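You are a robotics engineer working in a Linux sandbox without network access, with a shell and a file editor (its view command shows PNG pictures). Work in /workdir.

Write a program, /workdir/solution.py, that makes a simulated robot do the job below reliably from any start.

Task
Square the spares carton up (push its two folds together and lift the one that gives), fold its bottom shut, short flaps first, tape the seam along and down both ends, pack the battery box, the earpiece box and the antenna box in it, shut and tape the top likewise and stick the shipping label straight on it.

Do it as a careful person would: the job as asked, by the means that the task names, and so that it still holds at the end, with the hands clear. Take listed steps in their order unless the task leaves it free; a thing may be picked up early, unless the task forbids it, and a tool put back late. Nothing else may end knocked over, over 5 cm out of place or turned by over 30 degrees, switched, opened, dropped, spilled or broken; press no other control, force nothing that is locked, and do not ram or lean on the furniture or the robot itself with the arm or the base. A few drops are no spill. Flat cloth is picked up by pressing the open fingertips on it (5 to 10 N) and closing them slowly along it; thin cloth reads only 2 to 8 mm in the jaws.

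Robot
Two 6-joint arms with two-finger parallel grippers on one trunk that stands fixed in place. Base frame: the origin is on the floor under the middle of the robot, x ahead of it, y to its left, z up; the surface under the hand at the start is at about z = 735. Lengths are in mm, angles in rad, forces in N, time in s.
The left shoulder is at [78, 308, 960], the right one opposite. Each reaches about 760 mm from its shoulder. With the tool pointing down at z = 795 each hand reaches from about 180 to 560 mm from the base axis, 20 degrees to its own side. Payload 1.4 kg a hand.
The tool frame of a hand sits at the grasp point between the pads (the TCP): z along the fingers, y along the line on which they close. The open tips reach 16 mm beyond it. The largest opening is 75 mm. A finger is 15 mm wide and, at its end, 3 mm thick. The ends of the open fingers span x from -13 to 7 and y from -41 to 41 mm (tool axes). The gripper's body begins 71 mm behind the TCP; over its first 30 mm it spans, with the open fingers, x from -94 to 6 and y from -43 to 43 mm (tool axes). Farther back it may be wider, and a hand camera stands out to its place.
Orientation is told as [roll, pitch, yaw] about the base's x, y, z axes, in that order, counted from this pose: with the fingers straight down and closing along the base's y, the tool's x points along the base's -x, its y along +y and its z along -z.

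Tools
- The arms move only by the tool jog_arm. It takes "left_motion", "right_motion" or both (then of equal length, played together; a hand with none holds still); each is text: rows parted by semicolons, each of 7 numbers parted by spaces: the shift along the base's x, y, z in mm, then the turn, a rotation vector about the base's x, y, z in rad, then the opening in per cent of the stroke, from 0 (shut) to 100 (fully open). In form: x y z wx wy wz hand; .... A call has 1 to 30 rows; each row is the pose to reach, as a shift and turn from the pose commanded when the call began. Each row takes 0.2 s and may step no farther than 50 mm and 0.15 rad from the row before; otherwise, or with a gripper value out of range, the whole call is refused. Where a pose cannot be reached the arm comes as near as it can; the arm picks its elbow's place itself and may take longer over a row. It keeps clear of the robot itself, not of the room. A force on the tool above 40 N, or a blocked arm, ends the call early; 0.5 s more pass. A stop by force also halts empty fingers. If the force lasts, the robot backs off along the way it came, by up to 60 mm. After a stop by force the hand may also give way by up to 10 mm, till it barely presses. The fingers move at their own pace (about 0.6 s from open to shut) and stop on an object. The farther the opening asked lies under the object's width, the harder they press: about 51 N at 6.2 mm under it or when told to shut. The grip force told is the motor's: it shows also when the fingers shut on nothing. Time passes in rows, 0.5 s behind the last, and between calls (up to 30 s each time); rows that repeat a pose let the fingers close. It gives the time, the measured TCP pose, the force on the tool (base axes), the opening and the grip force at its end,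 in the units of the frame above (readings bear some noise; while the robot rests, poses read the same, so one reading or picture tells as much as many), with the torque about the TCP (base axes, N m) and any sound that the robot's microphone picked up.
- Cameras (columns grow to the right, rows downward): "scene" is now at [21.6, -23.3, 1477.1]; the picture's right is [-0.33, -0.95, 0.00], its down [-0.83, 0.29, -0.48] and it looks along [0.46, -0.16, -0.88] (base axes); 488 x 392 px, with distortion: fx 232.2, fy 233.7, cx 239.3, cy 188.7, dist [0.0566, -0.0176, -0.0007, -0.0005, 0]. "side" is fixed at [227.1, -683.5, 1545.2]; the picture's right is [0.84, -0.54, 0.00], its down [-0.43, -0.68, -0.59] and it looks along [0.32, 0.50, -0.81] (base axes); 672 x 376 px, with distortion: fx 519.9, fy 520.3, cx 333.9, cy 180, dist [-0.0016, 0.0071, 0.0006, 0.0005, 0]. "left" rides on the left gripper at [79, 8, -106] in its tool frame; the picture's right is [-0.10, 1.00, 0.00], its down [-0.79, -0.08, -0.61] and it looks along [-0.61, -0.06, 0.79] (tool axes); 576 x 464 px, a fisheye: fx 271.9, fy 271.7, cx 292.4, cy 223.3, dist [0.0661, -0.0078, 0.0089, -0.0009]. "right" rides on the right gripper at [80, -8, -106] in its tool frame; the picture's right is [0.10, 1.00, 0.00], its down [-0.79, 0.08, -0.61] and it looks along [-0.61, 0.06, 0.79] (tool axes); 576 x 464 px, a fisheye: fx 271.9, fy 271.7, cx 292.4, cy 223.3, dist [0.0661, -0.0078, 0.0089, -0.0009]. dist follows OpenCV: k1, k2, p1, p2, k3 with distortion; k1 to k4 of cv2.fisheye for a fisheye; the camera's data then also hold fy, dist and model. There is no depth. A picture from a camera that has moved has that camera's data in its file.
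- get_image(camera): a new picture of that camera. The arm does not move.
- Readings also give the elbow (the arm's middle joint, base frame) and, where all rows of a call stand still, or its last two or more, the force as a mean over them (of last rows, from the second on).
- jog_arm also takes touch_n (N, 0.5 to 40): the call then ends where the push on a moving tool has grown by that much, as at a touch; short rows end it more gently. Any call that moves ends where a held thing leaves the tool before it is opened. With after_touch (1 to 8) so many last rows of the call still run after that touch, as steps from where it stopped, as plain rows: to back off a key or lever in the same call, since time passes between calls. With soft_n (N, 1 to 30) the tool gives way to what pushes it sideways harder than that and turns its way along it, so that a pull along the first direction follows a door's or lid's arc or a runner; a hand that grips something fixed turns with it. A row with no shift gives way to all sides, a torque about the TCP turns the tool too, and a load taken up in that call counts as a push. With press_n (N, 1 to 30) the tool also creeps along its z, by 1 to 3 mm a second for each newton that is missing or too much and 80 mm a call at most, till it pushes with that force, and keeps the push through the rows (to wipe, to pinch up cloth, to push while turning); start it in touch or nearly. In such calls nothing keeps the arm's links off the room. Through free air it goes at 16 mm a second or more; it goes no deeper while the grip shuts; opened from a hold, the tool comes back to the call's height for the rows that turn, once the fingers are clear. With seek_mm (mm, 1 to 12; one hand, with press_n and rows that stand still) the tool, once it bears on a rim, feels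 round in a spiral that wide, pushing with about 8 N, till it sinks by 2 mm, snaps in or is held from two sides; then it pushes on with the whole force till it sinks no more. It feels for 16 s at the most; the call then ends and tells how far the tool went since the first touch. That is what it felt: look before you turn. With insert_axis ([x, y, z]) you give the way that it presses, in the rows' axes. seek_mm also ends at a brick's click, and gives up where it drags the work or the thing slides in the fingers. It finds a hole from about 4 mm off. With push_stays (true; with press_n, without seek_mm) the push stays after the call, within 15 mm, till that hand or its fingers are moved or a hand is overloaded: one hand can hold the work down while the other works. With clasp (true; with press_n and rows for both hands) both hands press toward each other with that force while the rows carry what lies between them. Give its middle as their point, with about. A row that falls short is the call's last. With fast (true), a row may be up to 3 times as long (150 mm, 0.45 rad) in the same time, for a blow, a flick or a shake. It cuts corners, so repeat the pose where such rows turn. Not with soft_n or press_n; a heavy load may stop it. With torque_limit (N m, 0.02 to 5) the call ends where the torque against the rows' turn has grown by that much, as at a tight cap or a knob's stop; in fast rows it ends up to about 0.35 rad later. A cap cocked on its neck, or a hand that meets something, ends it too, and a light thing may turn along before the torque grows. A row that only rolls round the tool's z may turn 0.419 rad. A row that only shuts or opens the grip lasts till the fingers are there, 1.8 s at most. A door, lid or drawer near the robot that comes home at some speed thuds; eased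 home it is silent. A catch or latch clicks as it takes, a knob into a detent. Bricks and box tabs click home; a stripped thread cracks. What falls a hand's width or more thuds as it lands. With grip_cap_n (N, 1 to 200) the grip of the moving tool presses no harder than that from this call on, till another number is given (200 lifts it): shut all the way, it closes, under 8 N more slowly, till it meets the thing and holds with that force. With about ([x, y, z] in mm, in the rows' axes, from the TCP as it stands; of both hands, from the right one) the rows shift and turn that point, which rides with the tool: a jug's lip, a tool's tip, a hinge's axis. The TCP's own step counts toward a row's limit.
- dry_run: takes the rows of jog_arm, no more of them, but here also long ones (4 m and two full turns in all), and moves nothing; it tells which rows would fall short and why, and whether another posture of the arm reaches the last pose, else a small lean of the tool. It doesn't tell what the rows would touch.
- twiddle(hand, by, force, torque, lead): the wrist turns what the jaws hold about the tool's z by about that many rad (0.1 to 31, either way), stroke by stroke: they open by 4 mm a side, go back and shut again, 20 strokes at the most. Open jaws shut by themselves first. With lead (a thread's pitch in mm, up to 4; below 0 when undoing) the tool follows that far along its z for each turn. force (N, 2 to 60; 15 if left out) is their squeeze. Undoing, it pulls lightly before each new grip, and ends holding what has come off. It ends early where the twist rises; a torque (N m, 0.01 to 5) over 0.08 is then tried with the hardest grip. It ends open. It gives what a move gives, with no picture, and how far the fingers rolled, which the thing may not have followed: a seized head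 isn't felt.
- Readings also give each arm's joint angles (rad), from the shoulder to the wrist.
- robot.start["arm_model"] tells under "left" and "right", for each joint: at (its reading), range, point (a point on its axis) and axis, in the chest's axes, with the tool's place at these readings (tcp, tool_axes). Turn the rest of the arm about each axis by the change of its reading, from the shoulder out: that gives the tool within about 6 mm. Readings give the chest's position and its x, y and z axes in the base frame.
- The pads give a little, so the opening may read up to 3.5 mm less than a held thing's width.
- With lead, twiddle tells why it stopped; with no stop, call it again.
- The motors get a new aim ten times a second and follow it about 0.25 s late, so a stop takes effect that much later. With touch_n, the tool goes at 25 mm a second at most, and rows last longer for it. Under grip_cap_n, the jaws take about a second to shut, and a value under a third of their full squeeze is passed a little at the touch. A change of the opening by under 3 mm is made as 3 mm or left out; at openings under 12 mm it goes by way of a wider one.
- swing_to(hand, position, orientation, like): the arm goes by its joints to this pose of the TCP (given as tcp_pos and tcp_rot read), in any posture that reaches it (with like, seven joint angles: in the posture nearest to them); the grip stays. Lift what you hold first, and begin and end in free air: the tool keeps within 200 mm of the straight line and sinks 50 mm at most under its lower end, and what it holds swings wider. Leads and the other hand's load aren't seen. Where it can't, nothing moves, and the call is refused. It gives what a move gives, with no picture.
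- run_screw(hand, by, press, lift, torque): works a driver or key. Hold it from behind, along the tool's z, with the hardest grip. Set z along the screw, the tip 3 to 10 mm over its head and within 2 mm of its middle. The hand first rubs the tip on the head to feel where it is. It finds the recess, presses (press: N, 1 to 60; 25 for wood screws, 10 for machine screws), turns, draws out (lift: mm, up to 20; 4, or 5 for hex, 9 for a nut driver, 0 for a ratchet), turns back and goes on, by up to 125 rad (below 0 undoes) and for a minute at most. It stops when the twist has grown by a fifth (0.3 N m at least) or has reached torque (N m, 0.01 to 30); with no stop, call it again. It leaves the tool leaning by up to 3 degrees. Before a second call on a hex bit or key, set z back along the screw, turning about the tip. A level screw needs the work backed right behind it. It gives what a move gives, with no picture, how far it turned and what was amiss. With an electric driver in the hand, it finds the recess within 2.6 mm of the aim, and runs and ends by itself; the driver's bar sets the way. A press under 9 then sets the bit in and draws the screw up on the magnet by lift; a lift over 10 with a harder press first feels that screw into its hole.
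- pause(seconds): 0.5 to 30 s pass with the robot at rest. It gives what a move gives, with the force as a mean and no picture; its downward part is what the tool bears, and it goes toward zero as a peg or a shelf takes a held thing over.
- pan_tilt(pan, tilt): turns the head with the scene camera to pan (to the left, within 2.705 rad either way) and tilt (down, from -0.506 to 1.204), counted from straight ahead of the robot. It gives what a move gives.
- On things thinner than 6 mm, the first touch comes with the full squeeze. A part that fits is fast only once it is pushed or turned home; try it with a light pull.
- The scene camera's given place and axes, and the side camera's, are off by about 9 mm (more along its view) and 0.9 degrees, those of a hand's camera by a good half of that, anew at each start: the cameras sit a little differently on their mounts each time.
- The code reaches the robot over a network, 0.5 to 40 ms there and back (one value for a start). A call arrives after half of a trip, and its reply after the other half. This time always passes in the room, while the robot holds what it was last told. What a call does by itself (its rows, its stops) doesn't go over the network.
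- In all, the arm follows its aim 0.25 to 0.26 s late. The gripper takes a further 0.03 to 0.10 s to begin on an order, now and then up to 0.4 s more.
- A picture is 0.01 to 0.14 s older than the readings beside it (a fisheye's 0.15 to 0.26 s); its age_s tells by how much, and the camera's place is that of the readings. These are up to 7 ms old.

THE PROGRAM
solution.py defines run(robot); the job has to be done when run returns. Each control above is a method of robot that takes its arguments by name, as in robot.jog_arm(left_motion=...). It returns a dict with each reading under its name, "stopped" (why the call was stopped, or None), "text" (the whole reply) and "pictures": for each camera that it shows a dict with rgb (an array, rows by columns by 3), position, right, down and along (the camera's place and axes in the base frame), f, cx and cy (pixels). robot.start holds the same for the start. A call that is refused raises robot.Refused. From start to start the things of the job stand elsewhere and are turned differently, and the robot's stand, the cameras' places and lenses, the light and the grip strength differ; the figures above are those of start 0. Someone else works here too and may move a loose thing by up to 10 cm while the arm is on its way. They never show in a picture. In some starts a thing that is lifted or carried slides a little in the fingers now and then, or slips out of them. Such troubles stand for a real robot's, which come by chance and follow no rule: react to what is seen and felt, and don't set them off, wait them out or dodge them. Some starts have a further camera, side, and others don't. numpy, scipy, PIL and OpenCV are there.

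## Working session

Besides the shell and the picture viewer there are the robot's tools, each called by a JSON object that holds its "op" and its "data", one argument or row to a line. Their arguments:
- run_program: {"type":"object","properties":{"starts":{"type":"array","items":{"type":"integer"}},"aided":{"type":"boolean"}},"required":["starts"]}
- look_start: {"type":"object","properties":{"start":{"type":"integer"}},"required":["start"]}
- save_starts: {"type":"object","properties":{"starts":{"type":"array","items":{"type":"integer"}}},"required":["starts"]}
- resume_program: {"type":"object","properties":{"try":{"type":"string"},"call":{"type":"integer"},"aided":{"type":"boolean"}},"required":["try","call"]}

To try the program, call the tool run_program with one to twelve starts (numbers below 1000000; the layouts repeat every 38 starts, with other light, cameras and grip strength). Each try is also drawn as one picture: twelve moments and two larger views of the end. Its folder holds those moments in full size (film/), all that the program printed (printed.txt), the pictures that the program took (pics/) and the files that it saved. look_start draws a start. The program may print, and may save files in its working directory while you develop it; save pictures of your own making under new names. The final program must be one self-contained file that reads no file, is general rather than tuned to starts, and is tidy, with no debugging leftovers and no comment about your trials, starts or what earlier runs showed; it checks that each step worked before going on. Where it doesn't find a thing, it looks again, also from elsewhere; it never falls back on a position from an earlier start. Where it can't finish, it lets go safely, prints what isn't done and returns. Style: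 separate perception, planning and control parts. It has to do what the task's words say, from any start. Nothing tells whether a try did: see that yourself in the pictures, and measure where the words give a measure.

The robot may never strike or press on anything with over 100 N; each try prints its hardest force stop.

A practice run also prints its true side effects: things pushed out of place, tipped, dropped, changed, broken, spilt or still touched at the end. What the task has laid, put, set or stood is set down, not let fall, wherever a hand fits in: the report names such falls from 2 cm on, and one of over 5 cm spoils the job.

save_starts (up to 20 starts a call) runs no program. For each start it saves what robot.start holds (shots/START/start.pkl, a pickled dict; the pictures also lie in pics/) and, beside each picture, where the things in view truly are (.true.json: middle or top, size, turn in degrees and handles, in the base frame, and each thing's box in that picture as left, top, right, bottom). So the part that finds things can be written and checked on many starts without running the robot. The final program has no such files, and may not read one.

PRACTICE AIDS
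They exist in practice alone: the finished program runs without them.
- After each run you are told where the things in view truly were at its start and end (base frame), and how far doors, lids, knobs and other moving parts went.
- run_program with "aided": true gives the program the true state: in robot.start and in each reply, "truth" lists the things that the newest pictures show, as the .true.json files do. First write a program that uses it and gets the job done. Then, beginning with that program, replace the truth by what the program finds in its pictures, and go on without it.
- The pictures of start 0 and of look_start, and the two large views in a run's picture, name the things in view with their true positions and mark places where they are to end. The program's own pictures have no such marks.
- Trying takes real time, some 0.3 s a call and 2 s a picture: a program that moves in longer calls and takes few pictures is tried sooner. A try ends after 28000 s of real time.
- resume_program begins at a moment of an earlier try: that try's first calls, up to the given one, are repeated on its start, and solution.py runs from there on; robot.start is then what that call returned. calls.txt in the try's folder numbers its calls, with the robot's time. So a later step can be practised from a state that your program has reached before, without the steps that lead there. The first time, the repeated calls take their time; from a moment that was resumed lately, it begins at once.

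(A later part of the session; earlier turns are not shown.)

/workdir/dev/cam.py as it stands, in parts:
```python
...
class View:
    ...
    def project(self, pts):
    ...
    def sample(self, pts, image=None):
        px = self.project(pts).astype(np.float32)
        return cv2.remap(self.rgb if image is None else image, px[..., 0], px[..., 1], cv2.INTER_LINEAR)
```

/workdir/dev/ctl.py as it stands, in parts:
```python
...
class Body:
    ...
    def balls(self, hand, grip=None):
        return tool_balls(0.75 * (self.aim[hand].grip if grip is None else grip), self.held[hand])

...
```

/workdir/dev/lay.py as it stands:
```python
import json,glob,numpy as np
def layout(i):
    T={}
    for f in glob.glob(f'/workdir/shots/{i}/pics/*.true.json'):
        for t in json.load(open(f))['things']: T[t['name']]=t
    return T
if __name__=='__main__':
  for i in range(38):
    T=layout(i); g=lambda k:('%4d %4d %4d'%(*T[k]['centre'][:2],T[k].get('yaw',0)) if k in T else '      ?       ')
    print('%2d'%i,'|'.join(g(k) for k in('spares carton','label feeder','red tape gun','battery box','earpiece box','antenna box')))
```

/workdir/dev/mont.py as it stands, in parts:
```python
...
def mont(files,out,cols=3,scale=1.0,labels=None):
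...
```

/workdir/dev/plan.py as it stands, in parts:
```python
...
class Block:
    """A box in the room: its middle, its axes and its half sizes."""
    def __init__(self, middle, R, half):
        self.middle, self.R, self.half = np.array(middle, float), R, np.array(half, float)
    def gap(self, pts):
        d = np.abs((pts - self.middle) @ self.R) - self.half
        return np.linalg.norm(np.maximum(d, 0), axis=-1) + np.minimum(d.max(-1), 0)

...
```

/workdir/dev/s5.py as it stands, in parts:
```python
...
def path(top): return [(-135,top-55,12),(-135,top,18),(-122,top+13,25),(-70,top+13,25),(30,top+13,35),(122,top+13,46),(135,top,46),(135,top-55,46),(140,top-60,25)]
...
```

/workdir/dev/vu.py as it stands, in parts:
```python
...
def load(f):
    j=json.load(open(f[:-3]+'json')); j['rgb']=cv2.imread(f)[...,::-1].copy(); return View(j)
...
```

View /workdir/v/a.png

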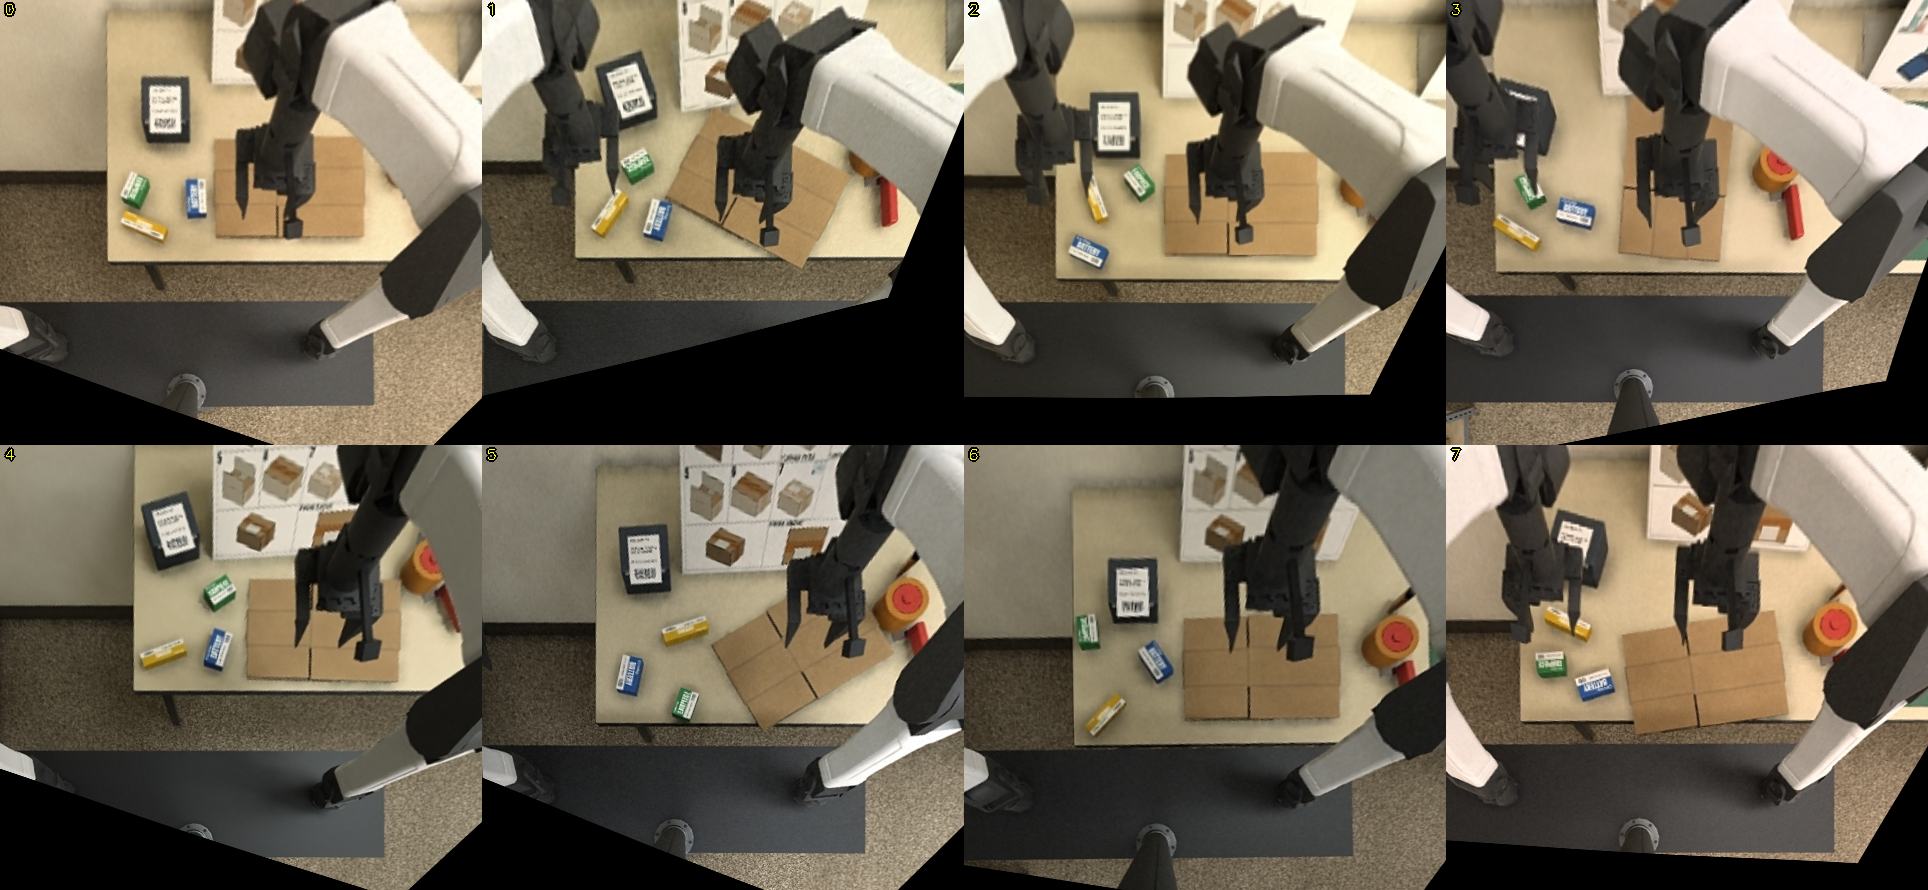

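```bash
mkdir -p /workdir/src; cd /workdir/src; cat > geometry.py <<'E'
"""Squares a flat carton up, tapes its bottom, packs three boxes, tapes the top and sticks the label on.

Lengths are in mm and forces in N. Angles are in degrees, but for those of the joints, which are in rad.
The parts: geometry, the things of the job, perception, planning, control, and the steps of the job.
"""
from dataclasses import dataclass, field, replace
from itertools import product

import cv2
import numpy as np
from scipy.spatial.transform import Rotation

# ======================================================================================================================
# Geometry
# ======================================================================================================================

EX, EY, EZ = np.eye(3)
ZERO = np.zeros(3)
DOWN = np.diag([-1.0, 1.0, -1.0])                       # tool axes with the fingers straight down
AHEAD = np.array([[0, 0, 1.0], [0, 1, 0], [-1, 0, 0]])  # tool axes with all joints at zero
HANDS = ('left', 'right')
OTHER = {'left': 'right', 'right': 'left'}
ARM_FOOT = {'left': np.array([60.0, 300.0, 960.0]), 'right': np.array([60.0, -300.0, 960.0])}
LOWEST = np.array([-2.58, -1.535, -1.535, -1.535, -1.535, -2.059])
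HIGHEST = np.array([2.58, 2.059, 1.483, 1.535, 1.535, 2.059])
UPPER_ARM, FOREARM, FOREARM_BEND = 264.0, np.hypot(245, 60), np.arctan2(60, 245)
TIP = 16.0                                              # from the TCP to the fingertips
STROKE = 0.75                                           # mm of opening for one per cent


class Failed(Exception):
    """A step could not be done; the text says what was amiss."""


def vec(*numbers):
    return np.array(numbers, float)


def norm(v):
    return np.linalg.norm(v, axis=-1)


def unit(v):
    return v / norm(v)[..., None]


def sin(angle):
    return np.sin(np.radians(angle))


def cos(angle):
    return np.cos(np.radians(angle))


def heading(v):
    return np.degrees(np.arctan2(v[1], v[0]))


def wrapped(angle, period=360):
    return (angle + period / 2) % period - period / 2


def spin(axis, radians):
    """Rotation matrices about a coordinate axis, for one angle or an array of them."""
    c, s = np.cos(radians), np.sin(radians)
    R = np.zeros(np.shape(radians) + (3, 3))
    i, j = (axis + 1) % 3, (axis + 2) % 3
    R[..., axis, axis], R[..., i, i], R[..., j, j], R[..., j, i], R[..., i, j] = 1, c, c, s, -s
    return R


def rx(angle):
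    return spin(0, np.radians(angle))


def ry(angle):
    return spin(1, np.radians(angle))


def rz(angle):
    return spin(2, np.radians(angle))


def from_rotvec(v):
    return Rotation.from_rotvec(v).as_matrix()


def rotvec(R):
    return Rotation.from_matrix(R).as_rotvec()


def frame(z, x):
    """Axes with this z, and with their x as near to this x as can be."""
    z = unit(z)
    x = unit(x - z * (x @ z))
    return np.column_stack([x, np.cross(z, x), z])


def attitude(tilt, toward, roll=0.0):
    """Tool axes: the fingers tilted from straight down toward a heading, then rolled about themselves."""
    return rz(toward) @ ry(-np.asarray(tilt)) @ DOWN @ rz(roll)


def grid(*choices):
    """One column for each list of choices, with a row for each of their combinations."""
    return np.array(list(product(*choices)), float).T


def between(a, b, share):
    """The pose a share of the way from pose a to pose b."""
    return a[0] + (b[0] - a[0]) * share, from_rotvec(rotvec(b[1] @ a[1].T) * share) @ a[1]


def links(hand, joints):
    """Shoulder, elbow, start of the forearm, wrist, wrist hub and TCP, and the tool's axes, for joints (..., 6)."""
    R = spin(2, joints[..., 0])
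    shoulder = ARM_FOOT[hand] + R @ vec(20, 0, 0)
    R = R @ spin(1, joints[..., 1])
    elbow = shoulder + R @ vec(0, 0, UPPER_ARM)
    R = R @ spin(1, joints[..., 2])
    fore, wrist = elbow + R @ vec(40, 0, 55), elbow + R @ vec(245, 0, 60)
    R = R @ spin(1, joints[..., 3])
    hub = wrist + R @ vec(74, 0, 0)
    R = R @ spin(2, -joints[..., 4]) @ spin(0, joints[..., 5])
    return shoulder, elbow, fore, wrist, hub, hub + R @ vec(166.3, 0, -44), R @ AHEAD


def tool_pose(hand, joints):
    return links(hand, joints)[5:]


def solve(hand, p, R):
    """The joints for tool poses (..., 3), (..., 3, 3), and their least margin to a limit: below 0 is out of reach."""
    hub = p - 166.3 * R[..., 2] - 44 * R[..., 0] - ARM_FOOT[hand]
    swing = np.arctan2(hub[..., 1], hub[..., 0])
    M = spin(2, -swing) @ R @ AHEAD.T
    pitch = np.arctan2(-M[..., 2, 0], M[..., 0, 0])
    out, up = np.hypot(hub[..., 0], hub[..., 1]) - 20 - 74 * np.cos(pitch), hub[..., 2] + 74 * np.sin(pitch)
    span = np.hypot(out, up)
    bend = np.arccos(np.clip((span ** 2 - UPPER_ARM ** 2 - FOREARM ** 2) / (2 * UPPER_ARM * FOREARM), -1, 1))
    shoulder = np.arctan2(out, up) - np.arctan2(FOREARM * np.sin(bend), UPPER_ARM + FOREARM * np.cos(bend))
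    elbow = bend - np.pi / 2 + FOREARM_BEND
    joints = np.stack([swing, shoulder, elbow, pitch - shoulder - elbow, -np.arcsin(np.clip(M[..., 1, 0], -1, 1)),
                       np.arctan2(-M[..., 1, 2], M[..., 1, 1])], -1)
    margin = np.minimum(joints - LOWEST, HIGHEST - joints).min(-1)
    return joints, np.minimum(margin, (UPPER_ARM + FOREARM - 8 - span) / 100)


def jacobian(hand, joints):
    """6 x 6: the TCP's shift and turn for a unit turn of each joint."""
    shoulder, elbow, _, wrist, hub, p, R = links(hand, joints)
    pitch_axis = spin(2, joints[0]) @ EY
    axes = [EZ, pitch_axis, pitch_axis, pitch_axis, np.cross(pitch_axis, unit(hub - wrist)), R[:, 2]]
    at = [ARM_FOOT[hand], shoulder, elbow, wrist, hub, hub]
    return np.column_stack([np.r_[np.cross(axis, p - point), axis] for axis, point in zip(axes, at)])


class Block:
    """A box in the room: its middle, its axes and its half sizes."""

    def __init__(self, middle, R, half):
        self.middle, self.R, self.half = np.array(middle, float), R, np.array(half, float)

    def gap(self, points):
        d = np.abs((points - self.middle) @ self.R) - self.half
        return norm(np.maximum(d, 0)) + np.minimum(d.max(-1), 0)

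    def faces(self):
        """The six faces, each as four corners."""
        square = vec((-1, -1), (1, -1), (1, 1), (-1, 1))
        unit_faces = np.array([np.insert(square, axis, side, 1) for axis in range(3) for side in (-1, 1)])
        return self.middle + (unit_faces * self.half) @ self.R.T


class Balls:
    """A body in the room, covered by balls."""

    def __init__(self, middles, radii):
        self.middles, self.radii = middles.reshape(-1, 3), np.broadcast_to(radii, middles.shape[:-1]).ravel()

    def gap(self, points):
        squares = (points ** 2).sum(-1)[..., None] - 2 * points @ self.middles.T + (self.middles ** 2).sum(-1)
        return (np.sqrt(np.maximum(squares, 0)) - self.radii).min(-1)


PLATFORM = Block((-32, 0, 593), np.eye(3), (200, 390, 300))
MAST = Block((0, 0, 1250), np.eye(3), (50, 50, 350))
HAND_BALLS = vec((-44, 0, -200, 42), (-44, 0, -150, 42), (-66, 0, -92, 42), (-26, 0, -92, 42),
                 (79, 0, -106, 20), (35, 0, -125, 14))
FINGER_BALLS = vec((-3, 2, 9, 8), (-8, 5, -8, 13), (-18, 9, -32, 20), (-34, 12, -58, 26))
ARM_RADII = vec(40, 40, 40, 40, 37, 37, 37, 37, 40)


def tool_balls(grip, held=None):
    """Balls (x, y, z, radius in tool axes) that cover the hand at this opening, and what it holds."""
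    finger = FINGER_BALLS + vec(0, grip * STROKE / 2, 0, 0)
    return np.vstack([HAND_BALLS, finger, finger * vec(1, -1, 1, 1)] + ([] if held is None else [held]))


def arm_balls(hand, joints, tool):
    """The middles (..., n, 3) and radii (n) of balls that cover an arm, from the shoulder out, and its tool."""
    shoulder, elbow, fore, wrist, _, p, R = links(hand, joints)
    arm = [shoulder + (elbow - shoulder) * share for share in (0.3, 0.55, 0.8, 1)]
    arm += [fore + (wrist - fore) * share for share in (0, 0.25, 0.5, 0.75, 1)]
    middles = np.concatenate([np.stack(arm, -2), p[..., None, :] + tool[:, :3] @ np.swapaxes(R, -1, -2)], -2)
    return middles, np.r_[ARM_RADII, tool[:, 3]]
E
cat > /tmp/t.py <<'E'
import sys; sys.path[:0]=['/workdir/src','/workdir/dev']
import geometry as g, kin, numpy as np
a=np.array([.3,.2,.1,.9,.4,.5])
print(np.abs(g.jacobian('left',a)-kin.jacobian('left',a)).max(), g.solve('left',*g.tool_pose('left',a)))
from vu import *
from lay import layout
for i in range(0,58,3):
    V=load(f'/workdir/shots/{i}/pics/000_scene.png'); T=layout(i)
    I=cv2.GaussianBlur(V.rgb,(0,0),.7).astype(float)
    def col(P):
        return np.median(V.sample(np.array(P,float)[None],I.astype(np.float32))[0],0)
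    X,Y=np.meshgrid(np.arange(330,680,8.),np.arange(-600,170,8.)); S=V.sample(np.stack([X,Y,0*X+735],-1)).reshape(-1,3).astype(float)
    f=lambda c:np.array([np.log(c[...,0]/c[...,1]),np.log(c[...,1]/c[...,2]),np.log(c[...,1])]).T
    F=f(S+1); S=S[F[:,1]>np.percentile(F[:,1],45)]; lo,hi=np.percentile(S[:,1],(70,95)); tb=np.median(S[(S[:,1]>=lo)&(S[:,1]<=hi)],0)
    out=''
    for k in('battery box','earpiece box','antenna box'):
        t=T[k]; R=rz(np.radians(t['yaw'])); P=[vec(*t['centre'][:2],t['foot_top_z'][1])+R@vec(x*t['size'][0],y*t['size'][1],0) for x in np.linspace(-.5,.5,15) for y in np.linspace(-.5,.5,9)]
        C=f(V.sample(np.array(P)[None])[0].astype(float)+1)-f(tb); d=np.linalg.norm(C[:,:2],axis=1); out+=' '+k[:3]+str(np.median(C[d>np.percentile(d,75)],0).round(2).tolist())
    if 'spares carton' in T:
        t=T['spares carton']; R=rz(np.radians(t['yaw'])); P=[vec(*t['centre'][:2],745)+R@vec(x,y,0) for x in np.linspace(-110,280,30) for y in np.linspace(-120,120,19)]
        C=f(V.sample(np.array(P)[None])[0].astype(float)+1)-f(tb); out+=' car'+str(np.median(C[C[:,0]>.1],0).round(2).tolist())
    C=f(V.sample(np.array([[(x,y,735.) for x in(200,205) for y in range(-300,300,5)]]))[0].astype(float)+1)-f(tb); out+=' floor'+str(np.median(C,0).round(2).tolist())
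    print(i,tb,out)
E
python3 /tmp/t.py
```

```text
5.684341886080802e-14 (array([0.3, 0.2, 0.1, 0.9, 0.4, 0.5]), np.float64(0.6349999999999982))
0 [209. 184. 139.]  bat[-0.19, -0.34, -0.11] ear[-0.53, 0.32, -0.45] ant[0.13, 0.92, -0.08] floor[0.03, 0.01, -0.63]
3 [132. 109.  77.]  bat[-0.35, -0.53, -0.14] ear[-0.5, 0.02, -0.09] ant[0.03, 0.73, 0.08] car[0.18, 0.35, -2.13] floor[-0.07, -0.09, -0.5]
6 [174. 145. 105.]  bat[-0.21, -0.38, -0.14] ear[-0.23, -0.13, 0.31] ant[0.08, 0.62, -0.02] car[0.11, 0.12, -0.21] floor[0.01, -0.02, -0.58]
9 [158. 139. 109.]  bat[-0.36, -0.57, -0.5] ear[-0.23, -0.08, 0.17] ant[0.06, 0.38, -0.01] car[0.12, 0.16, -0.34] floor[0.03, 0.01, -0.74]
12 [178. 158. 120.]  bat[-0.5, -0.65, -0.62] ear[-0.61, 0.12, -0.21] ant[0.03, 0.62, 0.11] car[nan, nan, nan] floor[-0.05, -0.06, -0.52]
15 [217. 193. 154.]  bat[-0.23, -0.42, -0.84] ear[-0.59, 0.43, -0.88] ant[0.14, 0.98, -0.28] car[0.13, 0.16, -0.36] floor[-0.01, -0.08, -0.99]
18 [171. 146. 111.]  bat[-0.48, -0.59, -0.53] ear[-0.42, 0.04, 0.0] ant[-0.13, -0.14, 0.15] car[0.13, 0.5, -1.54] floor[-0.06, -0.03, -0.63]
21 [160. 147. 117.]  bat[-0.61, -0.74, -0.73] ear[-0.61, 0.24, -0.37] ant[0.13, 1.01, -0.09] car[0.12, 0.14, -0.21] floor[0.02, -0.0, -0.73]
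24 [166.  144.5 108. ]  bat[-0.38, -0.56, -0.89] ear[-0.8, 0.32, -0.46] ant[0.1, 1.1, 0.01] car[0.11, 0.15, -0.33] floor[-0.04, -0.07, -0.81]
27 [145. 132. 102.]  bat[-0.45, -0.61, -0.77] ear[-0.33, 0.06, -0.17] ant[0.12, 0.96, -0.1] car[0.12, 0.15, -0.21] floor[-0.01, -0.0, -0.05]
30 [172. 149. 109.]  bat[-0.26, -0.48, -0.49] ear[-0.37, 0.08, -0.18] ant[0.08, 0.29, -0.04] car[0.12, 0.14, -0.23] floor[0.04, 0.02, -0.63]
33 [176. 164. 123.]  bat[-0.35, -0.51, -0.48] ear[-0.24, -0.09, 0.09] ant[0.06, 0.41, -0.01] car[0.12, 0.14, -0.24] floor[0.02, -0.01, -0.6]
36 [154. 126.  88.]  bat[-0.45, -0.65, -0.33] ear[-0.46, -0.05, 0.11] ant[0.02, 0.79, 0.16] car[0.11, 0.22, -1.62] floor[-0.07, -0.11, -0.44]
39 [173. 170. 140.]  bat[-0.2, -0.34, -0.23] ear[-0.21, -0.07, 0.14] ant[-0.04, -0.1, 0.14] car[0.13, 0.14, -0.22] floor[0.03, 0.03, -0.74]
42 [169. 158. 122.]  bat[-0.17, -0.34, -0.12] ear[-0.68, 0.32, -0.51] ant[0.11, 0.61, -0.12] car[0.13, 0.15, -0.32] floor[-0.01, -0.08, -0.99]
45 [127. 108.  80.]  bat[-0.56, -0.72, -0.63] ear[-0.66, 0.34, -0.55] ant[0.06, 0.96, 0.1] car[0.16, 0.39, -1.19] floor[-0.06, -0.07, -0.59]
48 [176. 160. 127.]  bat[-0.41, -0.55, -0.66] ear[-0.45, 0.09, -0.19] ant[0.11, 0.72, -0.02] floor[0.01, -0.02, -0.53]
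51 [152. 129.  89.]  bat[-0.62, -0.78, -0.62] ear[-0.57, 0.06, -0.15] ant[0.03, 0.72, 0.02] car[0.14, 0.45, -1.64] floor[-0.05, -0.07, -0.58]
54 [137. 111.  76.]  bat[-0.53, -0.7, -1.0] ear[-0.8, 0.5, -0.73] ant[0.05, 1.05, 0.09] car[0.15, 0.37, -1.23] floor[-0.16, -0.23, -1.13]
57 [159. 123.  76.]  bat[-0.45, -0.7, -0.49] ear[-0.44, -0.13, 0.11] ant[-0.01, 0.35, 0.09] car[0.13, 0.41, -1.12] floor[-0.09, -0.1, -0.56]
numpy/_core/fromnumeric.py:3860: RuntimeWarning: Mean of empty slice.
  return _methods._mean(a, axis=axis, dtype=dtype,
numpy/_core/_methods.py:136: RuntimeWarning: invalid value encountered in divide
  ret = um.true_divide(
```

```bash
cd /workdir; cat > /tmp/t.py <<'E'
import sys; sys.path[:0]=['/workdir/src','/workdir/dev']
from vu import *
ims=[];maps=[]
for r,k in(('022',-1),('035',-1),('041',-3),('044',-6),('052',-1),('068',-1),('069',-1),('075',-1)):
    fs=sorted(glob.glob(f'/workdir/runs/{r}*/pics/*scene.png')); f=fs[k]; V=load(f); print(f)
    c=V.project(vec(460,-120,830)).round().astype(int); sl=np.s_[max(c[1]-75,0):c[1]+75,c[0]-75:c[0]+75]
    I=cv2.GaussianBlur(V.rgb.astype(np.float32),(0,0),.6)+4
    X,Y=np.meshgrid(np.arange(330,680,8.),np.arange(-600,170,8.)); S=V.sample(np.stack([X,Y,0*X+735],-1)).reshape(-1,3).astype(float)
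    f=lambda c:np.stack([np.log(c[...,0]/c[...,1]),np.log(c[...,1]/c[...,2]),np.log(c[...,1])],-1)
    tb=np.median(V.sample(np.array([[(x,y,735.) for x in(280,290,300) for y in range(-450,-250,5)]]))[0],0)
    F=f(I)-f(tb+4); m=(F[...,0]*.12+F[...,1]*.15)/(.12**2+.15**2)
    ims.append(V.rgb[sl][...,::-1]); maps.append(cv2.applyColorMap(np.clip(m*100+50,0,255).astype(np.uint8),cv2.COLORMAP_JET)[sl])
mont(ims[:4]+maps[:4]+ims[4:]+maps[4:],'/workdir/v/a.png',4,2.6)
E
python3 /tmp/t.py
```

```text
/workdir/runs/022_start14/pics/056_scene.png
/workdir/runs/035_start14/pics/074_scene.png
/workdir/runs/041_start14/pics/168_scene.png
/workdir/runs/044_start14/pics/211_scene.png
/workdir/runs/052_start14/pics/330_scene.png
/workdir/runs/068_start14/pics/442_scene.png
/workdir/runs/069_start14/pics/493_scene.png
/workdir/runs/075_start14/pics/696_scene.png
```

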